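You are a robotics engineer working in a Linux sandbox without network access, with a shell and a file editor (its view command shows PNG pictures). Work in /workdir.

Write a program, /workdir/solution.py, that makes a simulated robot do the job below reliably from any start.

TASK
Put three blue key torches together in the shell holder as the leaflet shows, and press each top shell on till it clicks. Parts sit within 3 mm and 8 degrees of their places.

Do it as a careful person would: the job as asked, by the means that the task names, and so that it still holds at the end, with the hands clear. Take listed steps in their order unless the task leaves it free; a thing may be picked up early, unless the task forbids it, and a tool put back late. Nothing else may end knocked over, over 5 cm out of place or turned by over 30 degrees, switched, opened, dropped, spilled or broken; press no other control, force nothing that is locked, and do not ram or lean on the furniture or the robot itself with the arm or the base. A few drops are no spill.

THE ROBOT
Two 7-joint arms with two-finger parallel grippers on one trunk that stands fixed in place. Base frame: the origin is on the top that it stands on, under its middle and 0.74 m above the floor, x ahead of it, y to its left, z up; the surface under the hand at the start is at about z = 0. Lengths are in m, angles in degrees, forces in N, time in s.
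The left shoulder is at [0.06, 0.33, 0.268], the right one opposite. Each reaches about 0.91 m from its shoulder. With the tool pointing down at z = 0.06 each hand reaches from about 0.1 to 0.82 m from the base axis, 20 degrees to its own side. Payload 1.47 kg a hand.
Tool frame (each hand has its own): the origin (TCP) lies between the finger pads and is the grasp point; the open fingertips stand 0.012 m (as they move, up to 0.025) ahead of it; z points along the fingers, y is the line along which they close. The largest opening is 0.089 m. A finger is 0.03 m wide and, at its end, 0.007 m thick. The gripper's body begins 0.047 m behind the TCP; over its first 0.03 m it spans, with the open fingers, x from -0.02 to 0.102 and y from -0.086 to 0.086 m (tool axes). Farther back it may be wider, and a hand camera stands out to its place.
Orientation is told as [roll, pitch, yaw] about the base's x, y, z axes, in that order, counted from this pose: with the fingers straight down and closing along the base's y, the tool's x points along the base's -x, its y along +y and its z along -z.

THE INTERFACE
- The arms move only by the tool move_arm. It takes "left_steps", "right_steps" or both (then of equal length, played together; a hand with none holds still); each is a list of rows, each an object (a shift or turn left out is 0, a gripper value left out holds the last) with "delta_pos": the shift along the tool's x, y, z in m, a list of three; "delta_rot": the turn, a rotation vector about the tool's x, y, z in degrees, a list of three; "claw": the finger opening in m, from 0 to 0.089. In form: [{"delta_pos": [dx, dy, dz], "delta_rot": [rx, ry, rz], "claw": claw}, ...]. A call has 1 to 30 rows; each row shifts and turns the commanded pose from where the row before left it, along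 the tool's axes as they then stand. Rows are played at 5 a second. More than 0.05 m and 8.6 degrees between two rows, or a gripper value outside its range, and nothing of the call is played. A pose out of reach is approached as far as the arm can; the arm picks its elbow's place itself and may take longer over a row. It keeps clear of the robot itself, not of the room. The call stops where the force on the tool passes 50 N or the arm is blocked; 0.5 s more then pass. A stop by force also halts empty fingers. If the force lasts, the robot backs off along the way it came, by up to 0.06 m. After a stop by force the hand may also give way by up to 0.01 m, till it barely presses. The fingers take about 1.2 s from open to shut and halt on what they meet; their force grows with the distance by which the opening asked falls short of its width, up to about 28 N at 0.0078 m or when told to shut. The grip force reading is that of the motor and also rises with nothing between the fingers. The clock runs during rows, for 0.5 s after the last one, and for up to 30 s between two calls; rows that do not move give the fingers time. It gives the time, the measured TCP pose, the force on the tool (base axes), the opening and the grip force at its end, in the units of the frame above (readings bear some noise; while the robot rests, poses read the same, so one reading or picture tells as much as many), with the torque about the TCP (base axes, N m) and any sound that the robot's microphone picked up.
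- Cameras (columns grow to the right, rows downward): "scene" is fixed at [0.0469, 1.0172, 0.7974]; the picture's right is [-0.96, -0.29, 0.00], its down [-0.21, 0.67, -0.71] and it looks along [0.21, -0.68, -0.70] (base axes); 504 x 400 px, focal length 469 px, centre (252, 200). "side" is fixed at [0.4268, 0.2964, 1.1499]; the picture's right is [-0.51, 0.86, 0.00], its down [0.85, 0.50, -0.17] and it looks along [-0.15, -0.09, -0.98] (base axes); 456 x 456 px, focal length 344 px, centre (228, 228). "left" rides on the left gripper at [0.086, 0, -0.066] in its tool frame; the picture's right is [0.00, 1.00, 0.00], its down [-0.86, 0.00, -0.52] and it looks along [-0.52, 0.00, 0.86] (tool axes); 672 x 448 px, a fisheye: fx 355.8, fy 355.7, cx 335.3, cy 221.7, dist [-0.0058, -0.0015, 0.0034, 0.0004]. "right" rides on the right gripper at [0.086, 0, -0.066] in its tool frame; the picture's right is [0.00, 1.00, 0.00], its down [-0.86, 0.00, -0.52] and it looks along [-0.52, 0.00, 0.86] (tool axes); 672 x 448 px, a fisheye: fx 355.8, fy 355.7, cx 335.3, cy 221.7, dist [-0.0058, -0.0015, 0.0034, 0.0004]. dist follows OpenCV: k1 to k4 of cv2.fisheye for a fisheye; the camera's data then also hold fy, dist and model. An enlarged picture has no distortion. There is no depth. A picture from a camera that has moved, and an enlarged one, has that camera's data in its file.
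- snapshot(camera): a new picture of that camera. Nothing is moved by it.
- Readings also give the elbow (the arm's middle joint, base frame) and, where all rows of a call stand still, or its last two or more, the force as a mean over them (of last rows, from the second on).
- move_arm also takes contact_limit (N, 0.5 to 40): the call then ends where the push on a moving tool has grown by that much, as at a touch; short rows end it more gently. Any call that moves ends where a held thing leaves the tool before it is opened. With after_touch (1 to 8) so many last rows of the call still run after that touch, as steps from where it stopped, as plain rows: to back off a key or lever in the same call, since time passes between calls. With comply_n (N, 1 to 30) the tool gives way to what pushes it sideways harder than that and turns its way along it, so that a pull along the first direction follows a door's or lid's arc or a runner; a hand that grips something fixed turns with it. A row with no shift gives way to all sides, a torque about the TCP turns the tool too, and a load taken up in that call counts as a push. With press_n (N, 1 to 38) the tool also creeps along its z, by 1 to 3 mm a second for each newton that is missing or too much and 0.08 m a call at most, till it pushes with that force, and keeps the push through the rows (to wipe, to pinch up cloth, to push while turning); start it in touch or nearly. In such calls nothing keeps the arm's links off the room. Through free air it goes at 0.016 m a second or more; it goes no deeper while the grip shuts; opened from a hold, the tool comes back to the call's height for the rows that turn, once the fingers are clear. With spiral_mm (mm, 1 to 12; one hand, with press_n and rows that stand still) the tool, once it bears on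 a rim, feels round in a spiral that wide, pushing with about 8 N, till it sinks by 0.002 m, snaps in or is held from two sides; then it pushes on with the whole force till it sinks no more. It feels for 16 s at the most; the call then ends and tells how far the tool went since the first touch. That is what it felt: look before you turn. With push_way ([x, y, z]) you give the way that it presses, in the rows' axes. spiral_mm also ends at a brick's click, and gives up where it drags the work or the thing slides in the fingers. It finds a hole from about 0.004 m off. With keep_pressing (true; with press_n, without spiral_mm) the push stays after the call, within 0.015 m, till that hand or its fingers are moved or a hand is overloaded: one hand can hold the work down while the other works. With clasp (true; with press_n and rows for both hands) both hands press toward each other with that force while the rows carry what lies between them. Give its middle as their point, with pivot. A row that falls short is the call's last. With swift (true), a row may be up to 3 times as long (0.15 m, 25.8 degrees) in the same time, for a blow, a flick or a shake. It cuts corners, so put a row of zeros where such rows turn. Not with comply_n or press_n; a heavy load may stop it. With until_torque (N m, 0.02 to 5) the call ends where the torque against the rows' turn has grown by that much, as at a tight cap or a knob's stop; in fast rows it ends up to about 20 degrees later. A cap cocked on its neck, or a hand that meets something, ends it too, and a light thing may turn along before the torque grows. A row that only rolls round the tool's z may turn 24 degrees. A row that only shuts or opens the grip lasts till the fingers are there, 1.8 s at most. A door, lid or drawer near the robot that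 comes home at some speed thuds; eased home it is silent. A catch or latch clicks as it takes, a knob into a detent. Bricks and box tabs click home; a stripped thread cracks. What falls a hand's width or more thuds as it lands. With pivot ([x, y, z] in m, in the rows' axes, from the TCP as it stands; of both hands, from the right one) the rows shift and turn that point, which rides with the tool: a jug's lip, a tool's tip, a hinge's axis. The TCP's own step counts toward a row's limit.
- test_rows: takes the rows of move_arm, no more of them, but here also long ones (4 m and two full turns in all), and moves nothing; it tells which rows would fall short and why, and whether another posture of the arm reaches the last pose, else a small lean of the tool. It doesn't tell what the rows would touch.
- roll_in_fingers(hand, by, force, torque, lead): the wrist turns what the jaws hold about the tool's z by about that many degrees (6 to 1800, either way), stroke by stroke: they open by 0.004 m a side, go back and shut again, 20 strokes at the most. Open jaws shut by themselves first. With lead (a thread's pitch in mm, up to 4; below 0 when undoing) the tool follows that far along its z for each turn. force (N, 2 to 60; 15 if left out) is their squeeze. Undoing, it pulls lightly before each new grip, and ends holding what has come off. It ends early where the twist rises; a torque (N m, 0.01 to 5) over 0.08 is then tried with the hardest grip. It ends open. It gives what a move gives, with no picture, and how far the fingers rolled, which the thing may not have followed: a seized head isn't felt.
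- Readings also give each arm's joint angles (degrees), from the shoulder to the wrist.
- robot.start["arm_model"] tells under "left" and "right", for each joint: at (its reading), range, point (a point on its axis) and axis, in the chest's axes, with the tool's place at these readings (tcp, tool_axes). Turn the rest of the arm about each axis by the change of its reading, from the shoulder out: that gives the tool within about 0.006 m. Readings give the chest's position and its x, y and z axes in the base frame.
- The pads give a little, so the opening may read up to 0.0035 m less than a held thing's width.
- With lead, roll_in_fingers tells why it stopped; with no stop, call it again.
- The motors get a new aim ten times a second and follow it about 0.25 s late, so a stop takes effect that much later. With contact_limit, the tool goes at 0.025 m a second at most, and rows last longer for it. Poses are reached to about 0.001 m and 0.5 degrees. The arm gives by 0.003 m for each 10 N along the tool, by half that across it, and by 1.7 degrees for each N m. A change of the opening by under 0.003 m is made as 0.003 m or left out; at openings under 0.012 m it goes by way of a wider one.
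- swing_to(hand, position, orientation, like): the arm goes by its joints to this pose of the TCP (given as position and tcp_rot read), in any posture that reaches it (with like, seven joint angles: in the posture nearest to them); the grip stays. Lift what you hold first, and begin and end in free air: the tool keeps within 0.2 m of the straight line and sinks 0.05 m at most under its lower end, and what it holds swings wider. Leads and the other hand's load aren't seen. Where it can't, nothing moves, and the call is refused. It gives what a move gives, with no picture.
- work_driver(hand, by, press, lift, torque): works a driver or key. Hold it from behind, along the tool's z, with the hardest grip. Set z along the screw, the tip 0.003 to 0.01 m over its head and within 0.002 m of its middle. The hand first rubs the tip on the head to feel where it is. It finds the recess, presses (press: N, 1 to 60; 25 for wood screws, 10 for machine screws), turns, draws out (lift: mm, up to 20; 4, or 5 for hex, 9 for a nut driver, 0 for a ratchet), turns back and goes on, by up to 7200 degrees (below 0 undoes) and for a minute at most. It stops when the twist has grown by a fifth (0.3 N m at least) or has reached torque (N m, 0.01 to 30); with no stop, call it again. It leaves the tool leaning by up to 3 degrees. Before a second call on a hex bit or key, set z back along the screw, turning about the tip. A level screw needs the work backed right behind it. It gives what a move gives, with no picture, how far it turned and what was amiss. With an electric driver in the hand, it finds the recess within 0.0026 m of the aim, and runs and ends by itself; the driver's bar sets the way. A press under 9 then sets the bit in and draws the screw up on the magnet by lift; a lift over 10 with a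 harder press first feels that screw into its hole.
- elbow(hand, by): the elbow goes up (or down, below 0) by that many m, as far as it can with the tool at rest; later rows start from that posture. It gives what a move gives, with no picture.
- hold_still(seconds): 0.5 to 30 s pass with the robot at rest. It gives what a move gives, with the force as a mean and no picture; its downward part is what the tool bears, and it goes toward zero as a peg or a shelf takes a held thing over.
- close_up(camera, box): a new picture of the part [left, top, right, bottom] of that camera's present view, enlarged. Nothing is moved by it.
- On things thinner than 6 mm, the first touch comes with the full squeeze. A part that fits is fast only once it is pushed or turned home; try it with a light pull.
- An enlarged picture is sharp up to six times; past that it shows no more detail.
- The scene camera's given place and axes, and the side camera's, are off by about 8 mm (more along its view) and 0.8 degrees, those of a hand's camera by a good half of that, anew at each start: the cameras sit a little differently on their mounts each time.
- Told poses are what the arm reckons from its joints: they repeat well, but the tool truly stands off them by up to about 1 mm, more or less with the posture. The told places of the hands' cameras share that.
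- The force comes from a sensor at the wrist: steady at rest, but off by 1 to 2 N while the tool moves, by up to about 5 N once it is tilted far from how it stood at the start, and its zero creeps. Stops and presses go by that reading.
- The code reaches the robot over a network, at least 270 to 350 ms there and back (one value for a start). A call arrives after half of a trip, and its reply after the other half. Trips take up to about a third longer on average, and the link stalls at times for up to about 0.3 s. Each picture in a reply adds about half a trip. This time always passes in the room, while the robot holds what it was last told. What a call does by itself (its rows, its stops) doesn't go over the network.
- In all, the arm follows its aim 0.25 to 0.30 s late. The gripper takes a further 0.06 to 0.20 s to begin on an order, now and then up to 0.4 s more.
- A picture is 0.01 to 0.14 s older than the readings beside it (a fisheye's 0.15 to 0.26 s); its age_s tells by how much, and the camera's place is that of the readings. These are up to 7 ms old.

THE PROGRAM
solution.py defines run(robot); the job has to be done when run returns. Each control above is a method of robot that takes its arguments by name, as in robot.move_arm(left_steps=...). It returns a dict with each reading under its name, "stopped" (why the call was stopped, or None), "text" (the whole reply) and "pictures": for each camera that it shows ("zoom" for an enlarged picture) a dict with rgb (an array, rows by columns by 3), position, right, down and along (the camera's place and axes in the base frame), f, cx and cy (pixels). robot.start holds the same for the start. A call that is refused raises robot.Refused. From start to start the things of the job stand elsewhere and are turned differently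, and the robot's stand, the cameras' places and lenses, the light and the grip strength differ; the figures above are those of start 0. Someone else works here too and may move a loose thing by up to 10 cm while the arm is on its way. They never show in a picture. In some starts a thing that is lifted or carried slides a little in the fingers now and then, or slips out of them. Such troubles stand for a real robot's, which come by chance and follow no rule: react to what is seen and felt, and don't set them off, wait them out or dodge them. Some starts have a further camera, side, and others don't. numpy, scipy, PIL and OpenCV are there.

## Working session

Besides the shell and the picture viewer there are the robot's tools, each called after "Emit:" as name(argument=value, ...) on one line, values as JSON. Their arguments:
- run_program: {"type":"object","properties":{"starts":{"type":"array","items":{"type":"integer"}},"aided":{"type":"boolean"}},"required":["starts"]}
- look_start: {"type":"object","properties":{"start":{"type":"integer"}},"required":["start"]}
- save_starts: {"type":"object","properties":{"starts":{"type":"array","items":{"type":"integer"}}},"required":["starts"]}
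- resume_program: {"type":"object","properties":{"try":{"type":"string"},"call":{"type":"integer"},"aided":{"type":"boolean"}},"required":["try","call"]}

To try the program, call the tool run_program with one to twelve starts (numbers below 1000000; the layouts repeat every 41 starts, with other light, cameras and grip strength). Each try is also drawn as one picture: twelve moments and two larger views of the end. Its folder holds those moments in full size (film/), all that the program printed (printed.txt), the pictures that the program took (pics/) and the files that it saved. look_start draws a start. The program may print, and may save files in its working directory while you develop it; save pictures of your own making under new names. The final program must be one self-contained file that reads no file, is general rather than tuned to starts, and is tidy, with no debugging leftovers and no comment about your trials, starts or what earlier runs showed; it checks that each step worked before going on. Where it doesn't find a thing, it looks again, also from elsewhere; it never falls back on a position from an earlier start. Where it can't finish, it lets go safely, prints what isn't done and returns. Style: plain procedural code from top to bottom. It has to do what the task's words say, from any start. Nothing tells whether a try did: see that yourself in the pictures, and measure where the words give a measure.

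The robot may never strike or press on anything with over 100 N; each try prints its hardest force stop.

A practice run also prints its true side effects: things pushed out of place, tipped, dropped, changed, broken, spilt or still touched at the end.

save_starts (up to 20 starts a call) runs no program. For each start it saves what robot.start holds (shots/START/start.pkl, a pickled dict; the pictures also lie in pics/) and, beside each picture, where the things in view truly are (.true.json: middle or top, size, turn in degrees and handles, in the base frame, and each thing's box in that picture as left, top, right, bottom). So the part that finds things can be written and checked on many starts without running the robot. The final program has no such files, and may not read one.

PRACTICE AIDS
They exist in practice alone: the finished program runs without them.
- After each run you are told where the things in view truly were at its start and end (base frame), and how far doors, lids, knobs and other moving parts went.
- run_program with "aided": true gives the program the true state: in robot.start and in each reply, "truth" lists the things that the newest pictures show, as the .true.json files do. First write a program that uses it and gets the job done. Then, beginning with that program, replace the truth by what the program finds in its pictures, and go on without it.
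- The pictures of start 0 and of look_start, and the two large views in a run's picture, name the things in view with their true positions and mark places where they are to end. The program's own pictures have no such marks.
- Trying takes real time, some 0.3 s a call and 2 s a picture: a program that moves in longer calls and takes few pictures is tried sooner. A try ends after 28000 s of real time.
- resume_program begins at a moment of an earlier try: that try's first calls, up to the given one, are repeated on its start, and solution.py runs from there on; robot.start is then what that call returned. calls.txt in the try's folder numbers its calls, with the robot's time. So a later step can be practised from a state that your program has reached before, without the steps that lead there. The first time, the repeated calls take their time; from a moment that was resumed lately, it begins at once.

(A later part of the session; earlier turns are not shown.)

```bash
cd /workdir && sed -n 561,1080p solution.py
```

```text
        d = b - a
        length = 10 * norm(np.diff([unpolar(arm, *(a + d * k / 10))[:3, 3] for k in range(11)], axis=0)).max()
        count = int(max(length / step, (abs(d[1] + d[3]) + norm(d[4:])) / 7.6) + 0.999) or 1
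        poses += [unpolar(arm, *(a + d * (k + 1) / count)) for k in range(count)]
        a = b
    return poses


def rows_through(start, poses):
    steps = [six_of(inverse(a) @ b) for a, b in zip([start] + poses, poses)]
    return [{'delta_pos': (s[:3] / 1000).tolist(), 'delta_rot': s[3:].tolist()} for s in steps]


def play(arm, rows, **options):
    stopped = note(arm, arm['robot'].move_arm(**{arm['hand'] + '_steps': rows}, **options))
    if stopped:
        arm['aim'] = arm['pose']
    return stopped


def move(arm, goals, step=40.0, claw=None, **options):
    """Go through the goals, and return what stopped the hand, if anything.

    Of a small miss at the end, the next move makes up half, as the rest is scatter.
    """
    while goals:
        poses = path(arm, goals, step)
        poses, goals = poses[:30], poses[30:]
        rows = rows_through(arm['aim'], poses)
        if claw is not None:
            rows[0]['claw'] = claw / 1000
        stopped = play(arm, rows, **options)
        miss = six_of(inverse(poses[-1]) @ arm['pose'])
        if not stopped and ('out of reach' in arm['text'] and norm(miss) > 2 or norm(miss) > 8):
            stopped = FELL_SHORT
        arm['aim'] = arm['pose'] if stopped or np.abs(miss).max() > 1.5 else poses[-1] @ pose_from(miss / 2)
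        if stopped:
            return stopped
    return None


def set_fingers(arm, claw):
    return play(arm, [{'claw': claw / 1000}, {}])


def raised(pose, by):
    return shift(z=by) @ pose


def at_height(pose, height):
    return raised(pose, height - pose[2, 3])


def tip_ahead(gap):
    """How far the fingertips stand ahead of the TCP at this opening."""
    return np.sqrt(55 ** 2 - (gap / 2 - 9) ** 2) - 29.8


# ------------------------------------------------------------------ taking pictures


def camera_pose(picture):
    pose = shift(*np.multiply(picture['position'], 1000))
    axes = np.stack([picture['right'], picture['down'], picture['along']], 1)
    pose[:3, :3] = Rotation.from_matrix(axes).as_matrix()
    return pose


def lens_of(picture):
    lens = dict(f=picture['f'], centre=np.array([picture['cx'], picture['cy']]) - 0.5,
                size=np.array(np.shape(picture['rgb'])[1::-1]))
    if picture.get('model') == 'fisheye':
        lens['dist'] = np.array(picture['dist'])
    return lens


def finger_pose(gap, yaw):
    return turn(z=yaw) @ shift(0, gap / 2, tip_ahead(gap))


def finger_screens(gap):
    """Triangles, in the tool's frame, that hide what the fingers hide."""
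    sections = [(0.6, 16.3, 7.6), (-8, 16.3, 9), (-45, 16.5, 17), (-75, 24, 45)]
    points, faces, _ = loft([wire(rectangle(-x, x, -0.3, y), z)[0] for z, x, y in sections], caps=True)
    return np.vstack([apply(finger_pose(gap, yaw), points)[faces] for yaw in (0, 180)])


def outlook(arm, tool):
    """Where the camera is, and what the fingers hide, with the tool at this pose."""
    return dict(arm=arm, tool=tool, pose=tool @ arm['eye'],
                screens=apply(inverse(arm['eye']), finger_screens(arm['gap'])))


def screened(view, things):
    """The same view, knowing what these things hide."""
    models = [(inverse(view['pose']) @ thing['pose'], KINDS[thing['kind']]['model']) for thing in things]
    return dict(view, screens=np.vstack([view['screens']] + [apply(p, m['points'])[m['faces']] for p, m in models]))


def view_from(arm, picture):
    image = cv2.GaussianBlur(np.asarray(picture['rgb'], np.float32), (0, 0), 0.6 if 'dist' in picture else 1.0)
    noise = np.median(norm(image[::3, 2::3] - image[::3, :-2:3])) / 2
    return dict(outlook(arm, arm['pose']), **lens_of(picture), image=image, faint=1.0 + 2 * noise)


def wide_view(arm):
    return view_from(arm, arm['robot'].snapshot(camera=arm['hand'])['pictures'][arm['hand']])


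def close_view(arm, points, margin=4.0):
    """An enlarged picture that holds these points of the base frame."""
    seen = apply(inverse(arm['pose'] @ arm['eye']), points)
    spots = pixels(arm['lens'], seen)
    room = margin * arm['lens']['f'] / norm(seen).min()
    middle = np.clip((spots.min(0) + spots.max(0)) / 2, 20, arm['lens']['size'] - 20)
    half = max(np.ptp(spots, axis=0).max() / 2 + room, 30)
    box = np.r_[np.maximum(middle - half, 0), np.minimum(middle + half, arm['lens']['size'])]
    reply = arm['robot'].close_up(camera=arm['hand'], box=[int(edge) for edge in box])
    return view_from(arm, reply['pictures']['zoom'])


def new_arm(robot, hand):
    side = 1 if hand == 'left' else -1
    arm = dict(robot=robot, hand=hand, side=side, parked=False, load=np.zeros((0, 3)), failed=[],
               shoulder=np.array([60.0, 330.0 * side, 268.0]))
    note(arm, robot.start)
    picture = robot.snapshot(camera=hand)['pictures'][hand]
    arm['eye'] = inverse(arm['pose']) @ camera_pose(picture)
    arm['lens'] = lens_of(picture)
    arm['aim'] = arm['pose']
    return arm


# ------------------------------------------------------------------ where a hand can go

HIGH = 330.0
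CARRY = 48.0
# How far the table is free to either side of the holder; other work is stored beyond.
WORK_AREA = 590.0
# The places of the arms' feet and of the camera's post, and their radii at some heights.
POSTS = [((60, 330), (15, 45, 330, 400), (58, 69, 71, 0)), ((60, -330), (15, 45, 330, 400), (58, 69, 71, 0)),
         ((0, 0), (25, 35, 105, 115), (48, 30, 30, 10))]
# The least and the greatest radius of the wrist, and the least height, on one way round after another.
DETOURS = [(250, 400, 0), (250, 330, 0), (250, 260, 0), (340, 340, 0), (250, 330, 200), (340, 340, 200),
           (250, 330, HIGH), (400, 400, HIGH)]


@lru_cache
def hand_points(gap):
    """Points that outline the fingers, the gripper's body and the camera, in the tool's frame."""
    tip, half, knuckle = tip_ahead(gap), gap / 2, 53 + 0.4 * gap
    finger = np.vstack([grid((-15.5, 15.5), (half, half + 7), (tip - 38, tip)),
                        grid((-9, 9), (half + 14, half + 14), (tip - 38, tip - 9)),
                        grid((-18, 18), (half + 28, half + 28), (tip - 42, tip - 42)),
                        grid((-18, 18), (knuckle, knuckle), (tip - 85, tip - 55))])
    wrist = [wire(circle(48, 12), z)[0] for z in (-80, -150, -220, -290)]
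    return np.vstack([finger, finger * [1, -1, 1], grid((75, 110), (-22, 22), (-58, -58)),
                      grid((112, 112), (-22, 22), (-100, -100)), grid((-56, -56), (-20, 20), (-78, -78))] + wrist)


def room_left(world, points):
    """How far these points keep from the robot's feet, post and bracket, the wall, the leaflet and the stores at the side."""
    x, y, z = np.moveaxis(points, -1, 0)
    gaps = [norm(points[..., :2] - place) - np.interp(z, heights, radii) for place, heights, radii in POSTS]
    gaps.append(np.max([np.abs(x) - 73, np.abs(y) - 26, np.abs(z - 99) - 8], 0))
    if world['leaflet'] is not None:
        gaps += [world['wall'] - x, np.maximum(WORK_AREA + 30 - np.abs(y - world['holder'][1, 3]), z - 170)]
        x, y, z = np.moveaxis(apply(inverse(world['leaflet']), points), -1, 0)
        gaps.append(np.max([0.5 * z - 0.866 * x, np.abs(y) - 212, z - 265, x - 190], 0))
    return np.min(gaps, 0).min(-1)


def from_post(pose):
    """The level step to this pose from the nearest foot or post."""
    return min((pose[:2, 3] - place for place, _, _ in POSTS), key=norm)


def in_reach(arm, pose, margin=0.0):
    """Whether the arm's links and its last joint allow this pose."""
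    wrist = apply(pose, WRIST) - arm['shoulder']
    along = wrist @ pose[:3, 2]
    across = norm(wrist - along * pose[:3, 2])
    radius, bearing, _, twist, *_ = polar(arm, pose)
    aside = np.degrees(np.arcsin(abs(cross2(wrist, pose[:3, 2])) / radius))
    return (135 + margin < np.hypot(along, across - 76) < 634 - margin
            and radius > (184 + margin if wrist[2] < 130 else 120)
            and norm(wrist[:2] + 2 * arm['shoulder'][:2] * [0, 1]) > 200 + margin
            and abs(twist - 180) < 170 - margin - max(aside - 10, 0)
            and norm(wrist[:2] + arm['shoulder'][:2]) > 70
            and (-92 if radius > 280 else -125) < bearing * arm['side'] < 135)


def side_limited(arm, bearing, inward, outward):
    return arm['side'] * np.clip(arm['side'] * bearing, inward, outward)


def route(world, arm, goal, height, gap):
    """Poses by which the hand gets to the goal, all of it above this height, round the leaflet or over it."""
    points = np.vstack([hand_points(gap), arm['load']])
    height += max(pose[2, 3] - apply(pose, points)[:, 2].min() for pose in (arm['pose'], goal))
    ends = [at_height(pose, max(pose[2, 3], height)) for pose in (arm['pose'], goal)]
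    a, b = (polar(arm, pose) for pose in ends)
    least = min(8, *(room_left(world, apply(pose, points)) - 2 for pose in ends))
    ways = [[]]
    for near, far, level in DETOURS:
        ways.append([unpolar(arm, np.clip(p[0], near, far), side_limited(arm, p[1], -75, 135), max(p[2], level), *p[3:])
                     for p in (a, b)])
    ways.append([at_height(pose, HIGH) for pose in ends])
    for way in ways:
        goals = [ends[0]] + way + [ends[1]]
        if all(room_left(world, apply(pose, points)) > least for pose in path(arm, goals[1:], 20, ends[0])):
            break
    return [pose for pose, last in zip(goals + [goal], [arm['pose']] + goals) if sum(gap_between(pose, last)) > 0.01]


def withdraw(world, arm):
    """Draw the hand in, and then bring it upright, high over the table. Returns whether it is up there."""
    away = from_post(arm['pose'])
    if norm(away) < 135:
        move(arm, [shift(*25 * away / norm(away), 2) @ arm['pose']], 10)
    for _ in range(3):
        radius, bearing, height, twist, *lean = polar(arm, arm['pose'])
        for goal in (unpolar(arm, min(radius, 420), bearing, height, twist, *lean),
                     unpolar(arm, 330, side_limited(arm, bearing, -55, 110), HIGH, twist)):
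            move(arm, route(world, arm, goal, CARRY, arm['gap']))
        if arm['pose'][2, 3] > HIGH - 30:
            return True
        # A wrist at the end of its range is freed by rolling back.
        roll = float(np.copysign(8, arm['side'] * arm['joints'][6]))
        room = room_left(world, apply(arm['pose'] @ turn(z=4 * roll), hand_points(arm['gap'])))
        if abs(arm['joints'][6]) > 165 and room > 3:
            play(arm, [{'delta_rot': [0, 0, roll]}] * 4)
            arm['aim'] = arm['pose']
    return False


def unwind(world, arm, goal):
    """The elbow drifts aside as the arm moves. Bring it upright, with the hand high and turned as for the goal."""
    _, bearing, _, wanted, *_ = polar(arm, goal)
    side, bearing = arm['side'], side_limited(arm, bearing, -55, 110)
    for twist in (wanted, 180, 60, 300) * withdraw(world, arm):
        pose = unpolar(arm, 330, bearing, HIGH, twist)
        try:
            note(arm, arm['robot'].swing_to(hand=arm['hand'], position=(pose[:3, 3] / 1000).tolist(),
                                            orientation=[0.0, 0.0, float(yaw_of(pose @ DOWN))],
                                            like=np.r_[-side * bearing, -29, 0, 127, 0, 82, side * (twist - 180)].tolist()))
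        except arm['robot'].Refused:
            continue
        arm['aim'] = arm['pose']
        return


def make_way(world, arm):
    for other in world['arms']:
        if other is not arm and not other['parked']:
            park(world, other)


def travel(world, arm, goal, claw=None, step=40.0):
    """Take the hand to the goal, after the other one has made way. Returns whether it got there."""
    make_way(world, arm)
    arm['parked'] = False
    gap = max(arm['gap'], claw or 0)
    if (abs(arm['joints'][2]) > 75 or abs(arm['joints'][4]) > 100) and not len(arm['load']):
        unwind(world, arm, goal)
    stopped = move(arm, route(world, arm, goal, CARRY, gap) or [goal], step, claw)
    aside = abs(arm['joints'][2]) > (55 if in_reach(arm, at_height(goal, goal[2, 3] - 50), 15) else 25)
    if stopped == FELL_SHORT or (aside and not len(arm['load'])):
        unwind(world, arm, goal)
        stopped = move(arm, route(world, arm, goal, CARRY, gap) or [goal], step, claw)
    return not stopped


def park(world, arm):
    """Take the hand out of the other one's way."""
    goal = unpolar(arm, 330, 80 * arm['side'], HIGH, 180)
    withdraw(world, arm)
    if move(arm, route(world, arm, goal, CARRY, arm['gap'])):
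        unwind(world, arm, goal)
        move(arm, route(world, arm, goal, CARRY, arm['gap']))
    arm['parked'] = True


def drawn_back(pose, height):
    """A tool pose this much higher. A tool that leans far rises a little and then goes back along its fingers.

    Beside a foot, whose margin bulges upward, it backs away at once, and more flatly.
    """
    if height < 0 or pose[2, 2] < -0.93:
        return raised(pose, height)
    back = height + min(height, 9) if norm(from_post(pose)) < 135 else max(height - 5, 0)
    return at_height(pose @ shift(z=back / min(pose[2, 2], -0.5)), pose[2, 3] + height)


def clear_above(arm, pose, gap):
    """This pose, drawn back till the hand and its load are over all that lies on the table."""
    return drawn_back(pose, CARRY + 1 - apply(pose, np.vstack([hand_points(gap), arm['load']]))[:, 2].min())


def aimed(arm, target, distance, yaw, pitch):
    """The tool's pose from which the camera looks straight at the target."""
    pose = hand_pose(0, 0, 0, yaw, pitch)
    return shift(*target - apply(pose @ arm['eye'], [0, 0, distance])) @ pose


def lookout(world, arm, target, distance, twist, pitch):
    """A pose, as near to this one as the arm and the room allow, from which the camera sees the target."""
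    bearing = polar(arm, shift(*target) @ DOWN)[1]
    for pull in (0, 40, -40, 80, -80, 120, -120, 160, -160, 200, -200, 240, 280, 320, 360):
        for farther in (0, 60, 120):
            aim = target - apply(turn(z=bearing), [pull, 0, 0])
            pose = aimed(arm, aim, distance + farther + 0.6 * abs(pull), bearing + twist, pitch)
            points = apply(pose, hand_points(WIDEST))
            if in_reach(arm, pose, 10) and room_left(world, points) > 15 and points[:, 2].min() > CARRY:
                return pose
    return arm['pose']


def clearance(points, tool, width, gap):
    """How far the points keep from a hand that comes in along its fingers and shuts them from the gap to the width."""
    x, y, z = apply(inverse(tool), points).T
    y, back = np.abs(y), tip_ahead(width) - z
    blocks = [(np.abs(x) - 15.5, y - gap / 2 - 7, width / 2 - y, -back),
              (np.abs(x) - 9, y - gap / 2 - 14, width / 2 - y, 9 - back),
              (np.abs(x) - 18, y - gap / 2 - 28, 42 - back), (np.abs(x) - 18, y - 0.4 * gap - 53, 55 - back),
              (np.abs(x - 28) - 84, y - 22, z + 58)]
    return min(np.max(sides, 0).min(initial=np.inf) for sides in blocks)


# ------------------------------------------------------------------ finding things

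TABLE_MIDDLE = np.array([340.0, 100.0, 6.0])
ON_MAT = (5, 5, 0.7, 1, 1, 10)
PERCHED = (5, 5, 2, 5, 5, 10)
FREE = (8, 8, 8, 2, 2, 3)
ANYHOW = (5, 5, 5, 15, 15, 15)
AREAS = {'blue': (900, 7000), 'pink': (25, 500), 'pale': (90, 2500), 'tray': (9000, 24000)}
# Where the hand stands to look over the table: the wrist's radius, its bearing outward and the tool's pitch.
STATIONS = [(215, -10, 20), (235, 45, 15), (215, -55, 20), (340, 35, 35), (340, -40, 35), (240, 100, 12)]


def colours(top):
    """Masks of the mat, the holder's plate and the parts' colours, told by their tint against the mat's."""
    logs = np.log(top['image'] + 8)
    red, blue, light = logs[..., 0] - logs[..., 1], logs[..., 2] - logs[..., 1], logs[..., 1]
    green = top['shown'] & (red < -0.25) & (blue < 0.03)
    if green.any():
        red, blue, light = (values - np.median(values[green]) for values in (red, blue, light))
    lit = top['shown'] & (light > -0.75)
    masks = dict(mat=lit & (np.abs(red) < 0.17) & (np.abs(blue) < 0.06), pink=lit & (red > 0.4) & (blue > 0.12),
                 blue=lit & (blue - 0.25 * red > 0.05) & (red < 0.42), board=top['shown'] & (red < 0.24) & (blue < -0.04),
                 plate=(np.abs(red - 0.25) < 0.12) & (np.abs(blue - 0.13) < 0.045) & (light < 0.27))
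    masks['pale'] = masks['tray'] = lit & (red > 0.24) & ~masks['blue'] & ~masks['pink']
    return masks


def stray_mask(top, colour):
    """Where this colour shows on the mat or on the holder."""
    masks = colours(top)
    return (masks[colour] | masks['board'] & (colour == 'pale')) & ~masks['plate']


def tint(top, mask, kind, pose):
    """The share of a part at this pose that falls on the mask."""
    spots = pixels(top, apply(inverse(top['pose']) @ pose, KINDS[kind]['model']['cloud']))
    return lookup(ndimage.binary_dilation(mask, iterations=2).astype(np.float32), spots[None]).mean()


def cover(top, points, grow):
    """The mask of what these points enclose in the picture, grown by some pixels."""
    mask = np.zeros(top['shown'].shape, np.uint8)
    spots = np.rint(pixels(top, apply(inverse(top['pose']), points))).astype(np.int32)
    cv2.fillConvexPoly(mask, cv2.convexHull(spots), 1)
    return cv2.dilate(mask, np.ones((2 * grow + 1,) * 2, np.uint8)) > 0


def points_of(thing):
    return apply(thing['pose'], KINDS[thing['kind']]['model']['points'])


def parts_in(world, nest):
    return {thing['kind']: thing for thing in world['things'] if thing.get('nest') == nest}


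def neighbours(world, thing):
    return [other for other in world['things'] if other is not thing and norm((other['pose'] - thing['pose'])[:3, 3]) < 70]


def nest_pose(world, nest):
    return world['holder'] @ shift(0, (nest - 1) * NEST_PITCH)


def floor_under(world, point):
    """The height of the holder's plate, the tray's board or the mat, whichever lies under this point."""
    for pose, body, height in [(world['holder'], HOLDER_BODY, PLATE)] + [(tray, TRAY, BOARD) for tray in world['trays']]:
        place = apply(inverse(pose), point)[:2]
        if (body[:, :2].min(0) < place).all() and (place < body[:, :2].max(0)).all():
            return height
    return 0.0


def patches(top, mask, colour, least, most):
    """The patches of a mask whose areas lie between these bounds."""
    labels, _ = ndimage.label(ndimage.binary_closing(mask, iterations=2))
    found = [top['ground'][region][labels[region] == k + 1] for k, region in enumerate(ndimage.find_objects(labels))]
    return [dict(colour=colour, middle=patch.mean(0), points=patch, top=top) for patch in found
            if least < len(patch) * 1.25 ** 2 < most and np.ptp(patch, axis=0).max() < 2.2 * np.sqrt(most)]


def blobs(world, view, colour, strays):
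    """Patches of a colour that nothing known accounts for. Strays are looked for on the holder and on other parts too."""
    top = overhead(view, np.r_[view['pose'][:2, 3], 8.0], 440, 1.25)
    things = [thing for thing in world['things'] if thing['kind'] != 'swivel ring' or world['trays']]
    known = [apply(world['leaflet'], leaflet())]
    known += [wire(circle(radii[0] + 6.5) + place, np.tile([0, 200], 12))[0] for place, _, radii in POSTS]
    trays = [apply(tray, TRAY) for tray in world['trays']]
    everything = known + trays + [apply(world['holder'], HOLDER_BODY)] + [points_of(thing) for thing in things]
    free = ~np.any([cover(top, points, 3) for points in everything], 0)
    least, most = AREAS[colour]
    if not strays:
        return patches(top, colours(top)[colour] & free, colour, least, most)
    known += [points_of(thing) for thing in things if KINDS[thing['kind']]['colours'][-1] == colour
              or (colour == 'pale' and thing['kind'] == 'top shell')]
    if colour == 'pale':
        known += trays + [apply(nest_pose(world, nest), BLOCK) for nest in range(3)]
    mask = stray_mask(top, colour) & ~np.any([cover(top, points, 3) for points in known], 0)
    solid = ndimage.binary_opening(mask, iterations=1 if colour == 'pink' else 3)
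    return patches(top, solid | mask & free, colour, 120 if colour == 'pale' else least / 2, most)


def grounded(kind, pose):
    """This pose of a part, shifted so that it touches the table with its middle over the origin."""
    model = KINDS[kind]['model']
    return shift(*-apply(pose, middle_of(model))[:2], -apply(pose, model['points'])[:, 2].min()) @ pose


def lying(kind, down):
    """The pose of a part that lies at the origin with this direction of its own pointing down."""
    axis = np.cross(down, [0, 0, -1]) + [1e-9, 0, 0]
    return grounded(kind, turn(*axis / norm(axis) * np.degrees(np.arctan2(norm(axis), -down[2]))))


def overlap(a, b):
    """Whether two finds take up the same room."""
    hulls = [cv2.convexHull(points_of(thing)[:, :2].astype(np.float32)) for thing in (a, b)]
    share = cv2.intersectConvexConvex(*hulls)[0] / min(cv2.contourArea(hull) for hull in hulls)
    return share > (0.15 if a['kind'] == b['kind'] else 0.5)


def trays_under(rings):
    """The tray's sections under these rings. They stand in a row, which tells their turn better than one ring does."""
    poses = [ring['pose'] for ring in rings]
    row = max(((a - b)[:3, 3] for a, b in product(poses, poses)), key=lambda step: cross2(poses[0][:3, 0], step))
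    return [shift(*pose[:3, 3] - [0, 0, ON_TRAY]) @ turn(z=np.degrees(np.arctan2(-row[0], row[1]))) for pose in poses]


def identify(world, arm, blob, strays):
    """Enlarge a patch and add the parts that it turns out to be. Strays are kinds that may lie on any side."""
    view = close_view(arm, np.vstack([blob['points'] - [0, 0, 8], blob['points'] + [0, 0, 12]]), 12)
    extent = norm(blob['points'] - blob['middle']).max()
    on_tray, floor, results = blob['colour'] == 'tray', floor_under(world, blob['middle']), []
    for kind, part in KINDS.items():
        if blob['colour'] == part['colours'][0] or (blob['colour'] in part['colours'] and kind in strays):
            reach = 8 + abs(extent - size_of(part['model'])) * 0.8
            for down in part['downs'][:None if kind in strays else 1]:
                guess = shift(*blob['middle'][:2], floor) @ (shift(z=ON_TRAY) if on_tray else lying(kind, down))
                fits = locate(part['model'], view, guess, reach, 180, ON_MAT, 8 if on_tray else 3)
                results += [(found, kind, pose) for pose, found in fits]
    for found, kind, pose in sorted(results, key=lambda result: (result[1] == 'top shell') - result[0]):
        thing = dict(kind=kind, pose=pose)
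        if (found > (0.55 if strays else 0.42) and share_in_sight(view, points_of(thing)) > 0.85
                and not any(overlap(thing, other) for other in world['things'])
                and (not strays or tint(blob['top'], stray_mask(blob['top'], KINDS[kind]['colours'][-1]), kind, pose) > 0.7)):
            world['things'].append(thing)
            if on_tray and count_of(world, kind) == 3:
                world['trays'] = trays_under([ring for ring in world['things'] if ring['kind'] == kind])
            if not on_tray or world['trays']:
                return


def count_of(world, kind):
    return sum(thing['kind'] == kind for thing in world['things'])


def missing(world):
    return [kind for kind in KINDS if count_of(world, kind) < 3]


def study(world, arm, strays):
    """Find the parts under the hand's camera. Returns the patches of missing parts' colours that stay unexplained."""
    view = wide_view(arm)
    camera = view['pose'][:3, 3]
    tried = []
    while True:
        wanted = {KINDS[kind]['colours'][-1 if world['trays'] else 0] for kind in missing(world)}
        near = [blob for colour in sorted(wanted) for blob in blobs(world, view, colour, strays)
                if norm((blob['middle'] - camera)[:2]) < 0.8 * camera[2]
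                and abs(blob['middle'][1] - world['holder'][1, 3]) < WORK_AREA]
        fresh = [blob for blob in near if all(norm(blob['middle'] - middle) > 6 for middle in tried)]
        if not fresh:
            return near
        blob = min(fresh, key=lambda b: norm(b['middle'] - camera))
        tried.append(blob['middle'])
        identify(world, arm, blob, missing(world) if strays else [])


def survey(world, strays):
    """Look over the table from one place after another, till all parts are known.

    A patch that stays unexplained may be a part that leans on something; those seen most often are searched by shape.
    """
    odd = []
    for offset, arm, (radius, bearing, pitch) in product((0, 1), world['arms'], STATIONS):
        goal = unpolar(arm, radius + 60 * offset, (bearing + 20 * offset) * arm['side'], HIGH, 180 + 50 * offset, 0, pitch)
        if missing(world) and goal[1, 3] > -480:
            travel(world, arm, goal, WIDEST)
            odd += [dict(colour=blob['colour'], middle=blob['middle']) for blob in study(world, arm, strays)]
    for kind in missing(world):
        places = [blob['middle'] for blob in odd if blob['colour'] == KINDS[kind]['colours'][-1]]
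        for _ in range(3):
```

```bash
cd /workdir && sed -n 1081,1560p solution.py
```

```text
            if places and count_of(world, kind) < 3:
                place = max(places, key=lambda middle: (norm(places - middle) < 15).sum())
                places = [middle for middle in places if norm(middle - place) > 15]
                hunt(world, nearest_arm(world, place), kind, place, 20, 180)


def nearest_arm(world, place):
    return min(world['arms'], key=lambda arm: norm(arm['shoulder'] - place) + 200 * arm['parked'])


def slants(kind):
    """Directions all round a part, leaving out those that its shape makes alike."""
    k = np.arange(40) + 0.5
    up, angle = 1 - k / 20, 2.39996 * k
    around = np.c_[np.sqrt(1 - up ** 2) * np.cos(angle), np.sqrt(1 - up ** 2) * np.sin(angle), up]
    chosen = [np.divide(down, norm(down)) for down in KINDS[kind]['downs']]
    twins = np.array(KINDS[kind]['twins'])[:, :3, :3]
    for down in around[np.argsort(up)]:
        if (twins @ down @ np.transpose(chosen)).max() < np.cos(np.radians(20)):
            chosen.append(down)
    return chosen


def confirm(model, above, aside, pose):
    """Fit a part in the view from above and then in the one from aside, which tells its height."""
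    pose, found = refine(model, [above], pose, ANYHOW)
    ray = apply(pose, middle_of(model)) - above['pose'][:3, 3]
    seen, found_too = best_fit(model, [aside], [shift(*ray * rise / ray[2]) @ pose for rise in (0, 4, -4, 8, -8)], PERCHED)
    sight = apply(seen, middle_of(model)) - aside['pose'][:3, 3]
    share = np.linalg.lstsq(np.c_[ray, -sight], (aside['pose'] - above['pose'])[:3, 3], rcond=None)[0][0]
    return shift(*ray * (share - 1)) @ pose, (found + found_too) / 2 - max(gap_between(pose, seen)[1] - 5, 0) / 50


def hunt(world, arm, kind, place, reach, twist):
    """Search by shape round this place for a part that may lie on anything, at any slant."""
    model, views = KINDS[kind]['model'], []
    middle, half = np.r_[place[:2], 18.0], reach + size_of(model)
    for pitch in (0, 31):
        travel(world, arm, lookout(world, arm, middle, 150 + half, twist, pitch), WIDEST)
        views.append(close_view(arm, wire(circle(half + 10), 0)[0] + middle))
    aside, above = views
    top = overhead(wide_view(arm), middle, 250, 1.25)
    mask = stray_mask(top, KINDS[kind]['colours'][-1])
    hub = OTHER_GRIPS[kind][0][0]
    known = [apply(thing['pose'], hub) for thing in world['things'] if thing['kind'] == kind]
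    for downs in (KINDS[kind]['downs'], slants(kind)):
        rough = [refine(model, [above], pose, ANYHOW, (2, 1, 0.5, 0.3), None, 250) for down, height in product(downs, (4, 20))
                 for pose in search(model, above, shift(*middle[:2], height) @ lying(kind, down), reach, 180, 2 + reach // 15)]
        poses = []
        for pose, _ in sorted(rough, key=lambda result: -result[1]):
            if (len(poses) < 5 and all(norm((other - apply(pose, hub))[:2]) > 6 for other in known)
                    and all(sum(gap_between(other, pose)) > 5 for other in poses) and tint(top, mask, kind, pose) > 0.6):
                poses.append(pose)
        fits = [confirm(model, above, aside, pose) for pose in poses]
        fits = [(pose, found) for pose, found in fits if -5 < apply(pose, model['points'])[:, 2].min() < 36]
        pose, found = max(fits, key=lambda result: result[1], default=(None, 0))
        if found > (0.44 if kind == 'swivel ring' else 0.5):
            world['things'].append(dict(kind=kind, pose=pose, perched=True))
            return


def seek(world, arm, kind, place, radius):
    """Look for a missing part round this place from several sides, and then all over the table.

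    On a torch or on the tray, its colour may not tell it.
    """
    known = count_of(world, kind)
    hides = [nest_pose(world, nest) @ shift(-10) for nest in range(3) if parts_in(world, nest)]
    hides = [pose[:3, 3] for pose in hides + [tray @ shift(23) for tray in world['trays']]]
    hides = sorted((hide for hide in hides if norm(hide - place) < radius), key=lambda hide: norm(hide - place))
    for twist in (180, 100, 260):
        travel(world, arm, lookout(world, arm, place, 280, twist, 31), WIDEST)
        odd = [blob for blob in study(world, arm, True) if blob['colour'] == KINDS[kind]['colours'][-1]]
        odd = [(blob['middle'], 20) for blob in sorted(odd, key=lambda blob: -len(blob['points']))[:2]]
        for middle, reach in odd + [(place, 20)] * (twist == 180) + [(hide, 45) for hide in hides] * (twist == 100):
            if count_of(world, kind) == known:
                hunt(world, arm, kind, middle, reach, twist)
        if count_of(world, kind) > known:
            return
    survey(world, True)


def find_again(world, arm, thing):
    world['things'] = [other for other in world['things'] if other is not thing]
    seek(world, arm, thing['kind'], thing['pose'][:3, 3] * [1, 1, 0], 160)


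def find_holder(views):
    """The holder's pose and the share of its edges found, in the view that shows it best."""
    results = [(None, 0.0)]
    for view in views:
        top = overhead(view, np.r_[view['pose'][:2, 3], PLATE], 440, 2.5)
        labels, _ = ndimage.label(ndimage.binary_fill_holes(colours(top)['blue']))
        for k in np.flatnonzero(np.bincount(labels.ravel())[1:] * 2.5 ** 2 > 14000):
            middle = top['ground'][labels == k + 1].mean(0)
            results += locate(HOLDER, view, shift(*middle), 70, 180, FREE, 2)
    return max(results, key=lambda result: result[1])


def find_backdrop(world, views):
    """The wall stands just behind the mat, and the leaflet where no view shows the mat, with mat before it and beside it."""
    tops = [overhead(view, TABLE_MIDDLE, 720, 3.0) for view in views]
    mat = np.any([colours(top)['mat'] for top in tops], 0)
    signs = np.where(mat, -1, np.any([top['shown'] for top in tops], 0)).astype(np.float32)
    offsets = np.stack(np.meshgrid(np.arange(-90, 91) * 3.0, np.arange(90, -91, -1) * 3.0, [0]), -1)[:, :, 0]
    results = []
    for yaw in np.arange(-24, 25, 1.5):
        x, y, _ = np.moveaxis(apply(turn(z=-yaw), offsets), -1, 0)
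        inside = (x > 0) & (x < 60) & (np.abs(y) < 212)
        around = (x > -30) & (x < 60) & (np.abs(y) < 242) & ~inside
        scores = cv2.filter2D(signs, -1, (inside / inside.sum() - around / around.sum()).astype(np.float32))
        x, y, _ = tops[0]['ground'].reshape(-1, 3)[scores.argmax()]
        results.append((scores.max(), shift(x, y) @ turn(z=yaw)))
    world['leaflet'] = max(results, key=lambda result: result[0])[1]
    world['wall'] = tops[0]['ground'][0, mat.sum(0) > 40, 0].max(initial=world['leaflet'][0, 3] + 180) + 18


def settle_camera(world, arm, sights):
    """Place the camera on the hand, and the holder on the table, so that they agree with all sights.

    A sight is the tool's pose (None for the pads), points of a model, and where the camera saw them.
    """
    def misses(values):
        eye, plate = arm['eye'] @ pose_from(values[:6]), world['holder'] @ pose_from(values[6:])
        errors = [values / [80, 80, 80, 10, 10, 10, 200, 200, 200, 5, 5, 50], [(plate[2, 3] - PLATE) / 3]]
        for tool, points, seen in sights:
            if tool is None:
                errors.append(3 * (apply(inverse(eye), points) - seen).mean(0))
            else:
                now = apply(inverse(tool @ eye) @ plate, points)
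                errors.append((now / norm(now)[:, None] - seen / norm(seen)[:, None]).ravel() * 200 / len(seen) ** 0.5)
        return np.concatenate(errors)

    result = least_squares(misses, np.zeros(12))
    arm['eye'] = arm['eye'] @ pose_from(result.x[:6])
    world['holder'] = world['holder'] @ pose_from(result.x[6:])


def calibrate(world, arm):
    """Find how the camera truly sits on the hand, from views of the holder from several sides and of the pads."""
    sights, points = [], HOLDER['points'][::8]
    for twist, pitch, nest in ((180, 31, 0), (250, 0, 1), (290, 31, -1), (180, 0, -1), (110, 0, 1), (70, 31, 0)):
        target = apply(world['holder'], [0, nest * NEST_PITCH, 0])
        travel(world, arm, lookout(world, arm, target, 200, twist, pitch), WIDEST)
        view = close_view(arm, apply(world['holder'], HOLDER['points']), 15)
        pose, found = locate(HOLDER, view, world['holder'], 30, 4, FREE, 1)[0]
        if found > 0.5:
            sights.append((arm['pose'], points, apply(inverse(view['pose']) @ pose, points)))
    settle_camera(world, arm, sights)
    set_fingers(arm, 45)
    points = np.vstack([apply(finger_pose(arm['gap'], yaw), finger()['points']) for yaw in (0, 180)])
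    view = close_view(arm, apply(arm['pose'], points))
    views = [dict(view, screens=view['screens'][:0], yaw=yaw) for yaw in (0, 180)]
    values, found = fit(finger(), views, lambda v, one: inverse(arm['eye']) @ shift(*v[:3])
                        @ finger_pose(arm['gap'] + v[3], one['yaw']), np.zeros(4), [2, 2, 2, 0.5], (1, 0.5, 0.25, 0.15))
    if found > 0.35:
        sights.append((None, points, apply(inverse(arm['eye']), points + values[:3])))
        settle_camera(world, arm, sights)
    return len(sights) >= 5


def first_views(world):
    """Views over the table, as many as it takes to find the holder; none if it isn't found."""
    views = []
    for offset, arm in product((0, 1), world['arms']):
        for radius, bearing in ((205, -50), (205, -10), (255, 30)):
            travel(world, arm, unpolar(arm, radius + 60 * offset, (bearing + 20 * offset) * arm['side'], HIGH, 180, 0, 31))
            views.append(wide_view(arm))
        world['holder'], found = find_holder(views[-3:])
        if found > 0.45:
            return views
    return []


def take_stock(world):
    """Find the holder, the leaflet and the parts. Returns whether the work can begin."""
    for arm in world['arms']:
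        move(arm, [at_height(arm['pose'], HIGH + 10)], claw=WIDEST)
    views = first_views(world)
    if not views:
        return False
    find_backdrop(world, views)
    for arm in world['arms'][::-1]:
        if not calibrate(world, arm):
            calibrate(world, arm)
    for view in views:
        view['pose'] = view['tool'] @ view['arm']['eye']
    find_backdrop(world, views)
    survey(world, False)
    return True


# ------------------------------------------------------------------ choosing a grip

# Where the fingertips' middle is on a part, the tool's yaws, and the part's width there. With these
# grips the fingers keep clear of the torch as the part is put in; the first yaw gives the better view.
SEAT_GRIPS = {
    'bottom shell': (-13, 3.3, 7, (0, 180), 44.4),
    'cell module': (-6, -1.85, 10.5, (0, 180), 13.9),
    'reflector': (9, 0, -1.3, (0, 180), 27.8),
    'button': (-14, 0.05, 2.0, (180, 0), 11.9),
    'swivel ring': (-8.2, 0, -4, (0, 180), 29.8),
    'top shell': (-13, 3.3, RIM + 0.3, (0, 180), 44.4),
}
# Grips that only serve to lay a part down anew: a point between the pads, the part's axis along which
# they close, its width there and a price.
OTHER_GRIPS = {
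    'bottom shell': [((-13, 3.3, 11), 1, 44.4, 0), ((33, 0, 11), 1, 32.7, 3)],
    'cell module': [((-4, -1.85, 9), 1, 13.9, 0), ((-2, 2, 9), 0, 32, 0.5), ((-4, -1, 8.9), 2, 17.85, 0)],
    'reflector': [((9, 0, 0), 1, 27.8, 0), ((0, 0, 0), 0, 21.7, 1)],
    'button': [((0, 0.05, 3.8), 1, 11.9, 0), ((0, -1.1, 3.8), 0, 13.1, 1), ((0, 0, 3.8), 2, 7.55, 0)],
    'swivel ring': [((-8.2, 0, 0), 1, 29.8, 0), ((15, 0, 0), 1, 8.5, 1), ((0, 0, 0), 0, 46.1, 7)],
    'top shell': [((-13, 3.3, 21), 1, 44.4, 0), ((33, 0, 21), 1, 32.7, 3)],
}
# A ring whose loop leans steeply is pinched at the top, and stands upright as the fingers close.
LOOP_PINCH = ((-10, 10, 0), 2, 2.0, 0)
# A grip that begins askew turns the part as the fingers close. So many degrees of that add 1 to the price:
# the reflector's thin rim tends to turn the wrong way, and the ring's loop is round.
SKEW_BORNE = {('reflector', 27.8): 3, ('swivel ring', 29.8): 25}
# Upright with the middle of the pads or an end of them, or leaning with their lower corner: lean, offset, price.
STANCES = [(0, 0, 0), (0, 10, 0.7), (0, -10, 0.7)] + [(lean * sign, -11 * sign, lean / 20)
                                                      for lean in (12, 18, 24, 30, 36, 42, 48, 58) for sign in (1, -1)]


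def seat_grips(kind):
    """The ring lies aslant on the table, so it has a grip that leans as much."""
    x, y, z, yaws, width = SEAT_GRIPS[kind]
    return [dict(pose=shift(x, y, z) @ turn(y=lean) @ hand_pose(0, 0, tip_ahead(width), yaw), width=width, span=width,
                 play=2.2, price=0.8 * (kind == 'button' and yaw != yaws[0]) + lean / 20)
            for yaw in yaws for lean in (0, 6)[:1 + (kind == 'swivel ring')]]


def quarter_turns(kind, pose):
    """How far a part at this pose is tipped from its usual way of lying."""
    usual = KINDS[kind]['downs'][0]
    return np.degrees(np.arccos(np.clip(-pose[2, :3] @ usual / norm(usual), -1, 1))) / 90


def lowest(tool, gap):
    """The height of the fingertips, or that of the hand's body less a margin."""
    points = hand_points(gap)
    return (apply(tool, points)[:, 2] - 6 * (points[:, 2] < -20)).min()


def bed_of(kind, pose):
    """How low the fingers may go beside a part: as low as the part, or as the plate if the part lies on a torch."""
    return min(apply(pose, KINDS[kind]['model']['points'])[:, 2].min(), PLATE + 2)


def release_for(kind, grip, width):
    """The tool's pose that puts down a part in this grip as low and as near to its usual lie as can be, and its lie.

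    A shell can be stood on one end and a ring on its edge, to topple the right way.
    With the tool nearly level, the wrist would meet the table.
    """
    options = []
    for down in KINDS[kind]['downs']:
        rest = lying(kind, down)
        angles = (0, 10, -10, 20, -20) + (40, -40, 60, -60, 70, -70) * kind.endswith('shell')
        for tilt in [angle * (rest @ grip)[:3, 1] for angle in angles] + [(75, 0, 0), (-75, 0, 0)] * (kind == 'swivel ring'):
            tool = grounded(kind, turn(*tilt) @ rest) @ grip
            drop, level = max(0.3 - lowest(tool, width), 0), max(tool[2, 2] + 0.45, 0)
            options.append(dict(release=raised(tool, drop), rest=rest,
                                price=8 * quarter_turns(kind, rest) + norm(tilt) / 15 + drop / 3 + 40 * level))
    return min(options, key=lambda option: option['price'])


def span_of(kind, pose, tool, width):
    """How wide the fingers must be to come down on both sides of a part at this pose."""
    part, fingers = apply(pose, KINDS[kind]['model']['cloud']), apply(tool, hand_points(width))
    along = np.cross(tool[:3, 1], [0, 0, 1])
    reach = fingers[fingers[:, 2] < max(part[:, 2].max(), fingers[:, 2].min()) + 3] @ along
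    between = part[(part @ along > reach.min() - 2) & (part @ along < reach.max() + 2)]
    return np.max(2 * np.abs((between - tool[:3, 3]) @ tool[:3, 1]), initial=width)


def other_grips(kind, pose, askew=False):
    """Grips for a part that lies at this pose, each with the way to put it down again."""
    grips, floor = [], bed_of(kind, pose)
    downs = [(pose @ twin)[:3, :3] @ down / norm(down) for twin in KINDS[kind]['twins'] for down in KINDS[kind]['downs']]
    down = min(downs, key=lambda direction: direction[2])
    choices = list(product(KINDS[kind]['twins'][:1 if quarter_turns(kind, pose) < 0.2 else None], OTHER_GRIPS[kind]))
    if kind == 'swivel ring' and abs(pose[2, 1]) > 0.6:
        choices, askew = choices + [(turn(x=np.degrees(np.arctan2(pose[2, 2], pose[2, 1]))), LOOP_PINCH)], False
    for twin, (point, axis, width, price) in choices:
        across, middle = (pose @ twin)[:3, axis], apply(pose @ twin, point)
        frame = turn(z=np.degrees(np.arctan2(-across[0], across[1])))
        frame = shift(*middle) @ frame @ turn(x=np.degrees(np.arcsin(np.clip(across[2], -1, 1))))
        for half, (lean, offset, extra) in product((0, 180) * bool(abs(across[2]) < 0.72), STANCES):
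            if kind == 'swivel ring' and lean and width > 10:
                # Only the very corner of a leaning finger gets as low as the loop.
                offset, extra = 1.3 * offset, 1.5 * extra
            depth = 2 + 4 * np.cos(np.radians(lean))
            tips = frame @ shift(z=-depth) @ turn(z=half) @ turn(y=lean) @ shift(offset)
            square = tips @ DOWN @ shift(z=-tip_ahead(width))
            sunk = max(floor + 0.3 - lowest(square, width), 0)
            way = release_for(kind, inverse(pose @ twin) @ raised(square, sunk), width)
            least = span_of(kind, pose, raised(square, sunk), width) - 1.5
            for skew in range(-60 * askew, 60 * askew + 1, 10) if sunk < 7 else []:
                tool = shift(*middle) @ turn(*skew * down) @ shift(*-middle) @ raised(square, sunk)
                span = span_of(kind, pose, tool, width)
                awry = abs(skew) / SKEW_BORNE.get((kind, width), 12) * (1 + abs(lean) / 30)
                awry += 4 * abs(across[2]) + (span - width) / 8
                # A part that is narrower askew would turn the wrong way.
                if least < span < WIDEST - 12:
                    grips.append(dict(way, pose=inverse(pose) @ tool, width=width, span=span, play=depth - 1 - sunk,
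                                      price=way['price'] + price + extra + awry))
    return sorted(grips, key=lambda grip: grip['price'])


def obstacles(world, but):
    """Points all over the holder, the tray and every part but this one."""
    clouds = [apply(thing['pose'], KINDS[thing['kind']]['model']['cloud']) for thing in world['things'] if thing is not but]
    return np.vstack(clouds + [apply(world['holder'], HOLDER_BODY)] + [apply(tray, TRAY) for tray in world['trays']])


def around(points, place):
    """Those of the points that a hand at this place could meet."""
    return points[norm(points[:, :2] - place[:2]) < 150]


def posture_price(world, arm, tool, gap):
    """How awkward this pose of the tool is for the arm; infinite where it can't take it."""
    above = drawn_back(tool, 50)
    if not (in_reach(arm, tool, 3) and in_reach(arm, above, 3)):
        return np.inf
    sight = np.linspace((above @ arm['eye'])[:3, 3], tool[:3, 3], 12)
    room = room_left(world, np.vstack([sight] + [apply(drawn_back(tool, z), hand_points(gap)) for z in (0, 17, 34, 50)]))
    failures = sum(max(gap_between(at_height(pose, tool[2, 3]), tool)) < 10 for pose in arm['failed'])
    radius, bearing, *_ = polar(arm, tool)
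    sideways = abs(apply(turn(z=-bearing), tool[:3, 2])[1])
    cramped = radius < 230 or not -80 < bearing * arm['side'] < 115 or sideways > 0.6 or not in_reach(arm, tool, 12)
    price = max(0, 20 - room) / 5 + 3 * (room < 4) + cramped + 0.5 * arm['parked'] + 4 * failures
    return np.inf if room < 1 or failures > 1 else price


def ways_to_take(world, thing, grips):
    """The arms, grips and openings with which the part can be taken as it lies, the cheapest first."""
    near = around(obstacles(world, thing), thing['pose'][:3, 3])
    ways = []
    for grip in grips:
        if sum(way['price'] < grip['price'] for way in ways) >= 60:
            break
        tool = thing['pose'] @ grip['pose']
        sunk = max(bed_of(thing['kind'], thing['pose']) + 0.3 - lowest(tool, grip['width']), 0)
        arms = [arm for arm in world['arms'] if in_reach(arm, tool) and sunk <= max(grip['play'], 0.1)]
        options = [(np.inf, 0, 0)]
        for lift, slack in product((0, 2, 4), (12, 6, 3)):
            extra = lift + 12 / slack - 1
            if arms and lift <= max(grip['play'], 0) and extra < min(options)[0]:
                pose, gap = raised(tool, sunk + lift), grip['span'] + slack
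                room = clearance(near, pose, grip['width'], gap)
                tight = max(4 - room, 0) / 2 + max(14 - room_left(world, apply(pose, hand_points(gap))), 0) * gap / 40
                options += [(extra + tight + 4 * (room < 1), lift, slack)] * bool(room > -1)
        price, lift, slack = min(options)
        pose, gap = raised(tool, sunk + lift), grip['span'] + slack
        ways += [dict(grip, arm=arm, gap=gap, pose=inverse(thing['pose']) @ pose,
                      price=grip['price'] + price + posture_price(world, arm, pose, gap)) for arm in arms if price < np.inf]
    return sorted((way for way in ways if way['price'] < np.inf), key=lambda way: way['price'])


def allowed(world, thing, way):
    """Whether the arm can come in to this grip. Where that is in doubt, the robot is asked."""
    arm, tool = way['arm'], thing['pose'] @ way['pose']
    if posture_price(world, arm, tool, way['gap']) < 0.6:
        return True
    make_way(world, arm)
    above = clear_above(arm, tool, way['gap'])
    poses = path(arm, route(world, arm, above, CARRY, way['gap']) or [above])
    poses = poses[::-(len(poses) // 21 + 1)][::-1] + [drawn_back(tool, height) for height in (30, 24, 19, 14, 9, 5, 0)]
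    rows = rows_through(arm['aim'], poses)
    rows[0]['claw'] = way['gap'] / 1000
    text = arm['robot'].test_rows(**{arm['hand'] + '_steps': rows})['text']
    return 'fall short' not in text or ('another posture' in text and 'body' not in text)


def direct_way(world, thing, seat):
    """The best way to take the part so that the same grip serves at its seat, or None.

    A top shell that lies on a torch has to go first, so that the torch can be looked into.
    """
    kind = thing['kind']
    grips = [] if quarter_turns(kind, thing['pose']) > 0.2 or kind == 'top shell' and thing.get('perched') else seat_grips(kind)
    ways = [dict(way, price=way['price'] + posture_price(world, way['arm'], seat @ way['pose'], way['gap']))
            for way in ways_to_take(world, thing, grips)]
    return min((way for way in ways if way['price'] < 6), key=lambda way: way['price'], default=None)


def stop_for(world, thing, way, seats):
    """A free place to lay the part that is held in this way, from where it can go on towards the seats; or None."""
    kind, tipped = thing['kind'], quarter_turns(thing['kind'], way['rest'])
    xs, ys = np.arange(130, 500, 20.0), np.arange(-400, 400, 20.0) + world['holder'][1, 3]
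    spots = np.stack(np.meshgrid(xs, ys, [0]), -1).reshape(-1, 1, 3)
    others = dict(world, things=[other for other in world['things'] if other is not thing])
    cloud = obstacles(world, thing)
    room = np.minimum(KDTree(cloud[:, :2]).query(spots[:, 0, :2])[0], room_left(world, spots) - 70)
    spots = spots[room > size_of(KINDS[kind]['model']) + 20, 0]
    spots = spots[np.argsort(sum(norm(spots - pose[:3, 3]) for pose in [thing['pose']] + seats))]
    righting = [grip for grip in other_grips(kind, way['rest']) if quarter_turns(kind, grip['rest']) < tipped - 0.3
                ][:6] if tipped > 0.2 else []
    for spot, yaw in product(spots[::3], (0, 45, -45, 90, -90, 135, -135, 180)):
        place = shift(*spot) @ turn(z=yaw_of(world['holder']) + yaw)
        tool, laid = place @ way['release'], dict(kind=kind, pose=place @ way['rest'])
        if (posture_price(world, way['arm'], tool, way['gap']) < 1
                and clearance(around(cloud, spot), tool, way['width'], way['gap']) > 3):
            onward = [next(iter(ways_to_take(others, laid, righting)), None) if righting else direct_way(others, laid, seat)
                      for seat in seats]
            if all(step and step['price'] < (righting[0]['price'] if righting else 0) + 1.6 for step in onward):
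                return place
    return None


def depth_in(points, cloud):
    """How deep the points lie within the cloud's outline, as seen from above."""
    sides = ConvexHull(cloud[:, :2]).equations
    return -(points[:, :2] @ sides[:, :2].T + sides[:, 2]).max(1)


def forks(kind, pose, heading):
    """Ways to set the fingers behind a part that is to be pushed this way: a little apart, or else shut.

    The part keeps its course best where the push goes through its middle.
    """
    cloud = apply(pose, KINDS[kind]['model']['cloud'])
    frame = shift(*cloud[:, :2].mean(0), bed_of(kind, pose)) @ turn(z=heading)
    x, y, z = apply(inverse(frame), cloud).T
    rear = y[x < x.min() + 8]
    middle, ways = (rear.min() + rear.max()) / 2, []
    apart = max(np.ptp(rear) - 16, 0)
    stances = [(180, apart, 0), (0, apart, 0.5), (90, 0, 1), (270, 0, 1)] + [(180, 0, 2), (0, 0, 2.5)] * bool(apart)
    for (yaw, gap, price), height in product(stances, (2, PLATE + 1.5)):
        aside = np.abs(y - middle)
        met = (z > height + 2) & (aside > gap / 2 - 2) & (aside < (17 if yaw % 180 else gap / 2 + 9))
        if met.any():
            tool = frame @ hand_pose(x[met].min() - 19.5, middle, height + tip_ahead(gap), yaw)
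            ways.append(dict(pose=inverse(pose) @ tool, gap=gap, price=price + height / 4 + abs(middle) / 3))
    return ways


def ways_to_shove(world, thing):
    """The ways to push a part along the table to where it can be taken, the cheapest first."""
    kind, pose = thing['kind'], thing['pose']
    others = dict(world, things=[other for other in world['things'] if other is not thing])
    own, cloud, grips = points_of(thing), obstacles(world, thing), other_grips(kind, pose)[:16]
    standing = cloud[cloud[:, 2] > bed_of(kind, pose) + 2]
    deepest, ways = np.maximum(depth_in(standing, own), 0) + 1, []
    for bearing in range(0, 360, 10):
        course = turn(z=yaw_of(pose) + bearing)[:3, 0]
        going = [dict(fork, arm=arm, awkward=0) for fork in forks(kind, pose, yaw_of(pose) + bearing) for arm in world['arms']]
        for length in range(0, 181, 10):
            pushed, swept = shift(*length * course) @ pose, np.vstack([own, own + length * course])
            if (depth_in(standing, swept) > deepest).any() or room_left(world, swept) < min(room_left(world, own) - 1, 8):
                break
            for way in going:
                tool = pushed @ way['pose']
                blocked = clearance(around(cloud, tool[:3, 3]), tool, way['gap'], way['gap']) < 1
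                way['awkward'] = np.inf if blocked else max(way['awkward'], posture_price(world, way['arm'], tool, way['gap']))
            going = [way for way in going if way['awkward'] < np.inf]
            for onward in ways_to_take(others, dict(thing, pose=pushed), grips)[:1] if going and length % 20 else []:
                ways += [dict(way, step=length * course, price=way['price'] + way['awkward'] + length / 40 + onward['price'])
                         for way in going]
    return sorted(ways, key=lambda way: way['price'])


# ------------------------------------------------------------------ taking a part


def lower(arm, goal, heights, step=1.5):
    """Go down to the goal by way of these heights over it, till something is met. Returns the height left.

    The force reading wavers as the tool moves, so a touch where none is due counts only the second time.
    """
    for height in heights:
        if all(arm['pose'][2, 3] > goal[2, 3] + height and move(arm, [drawn_back(goal, height)], step, contact_limit=3)
               for _ in range(1 + (height >= 0))):
            break
    return arm['pose'][2, 3] - goal[2, 3]


def rise(arm):
```

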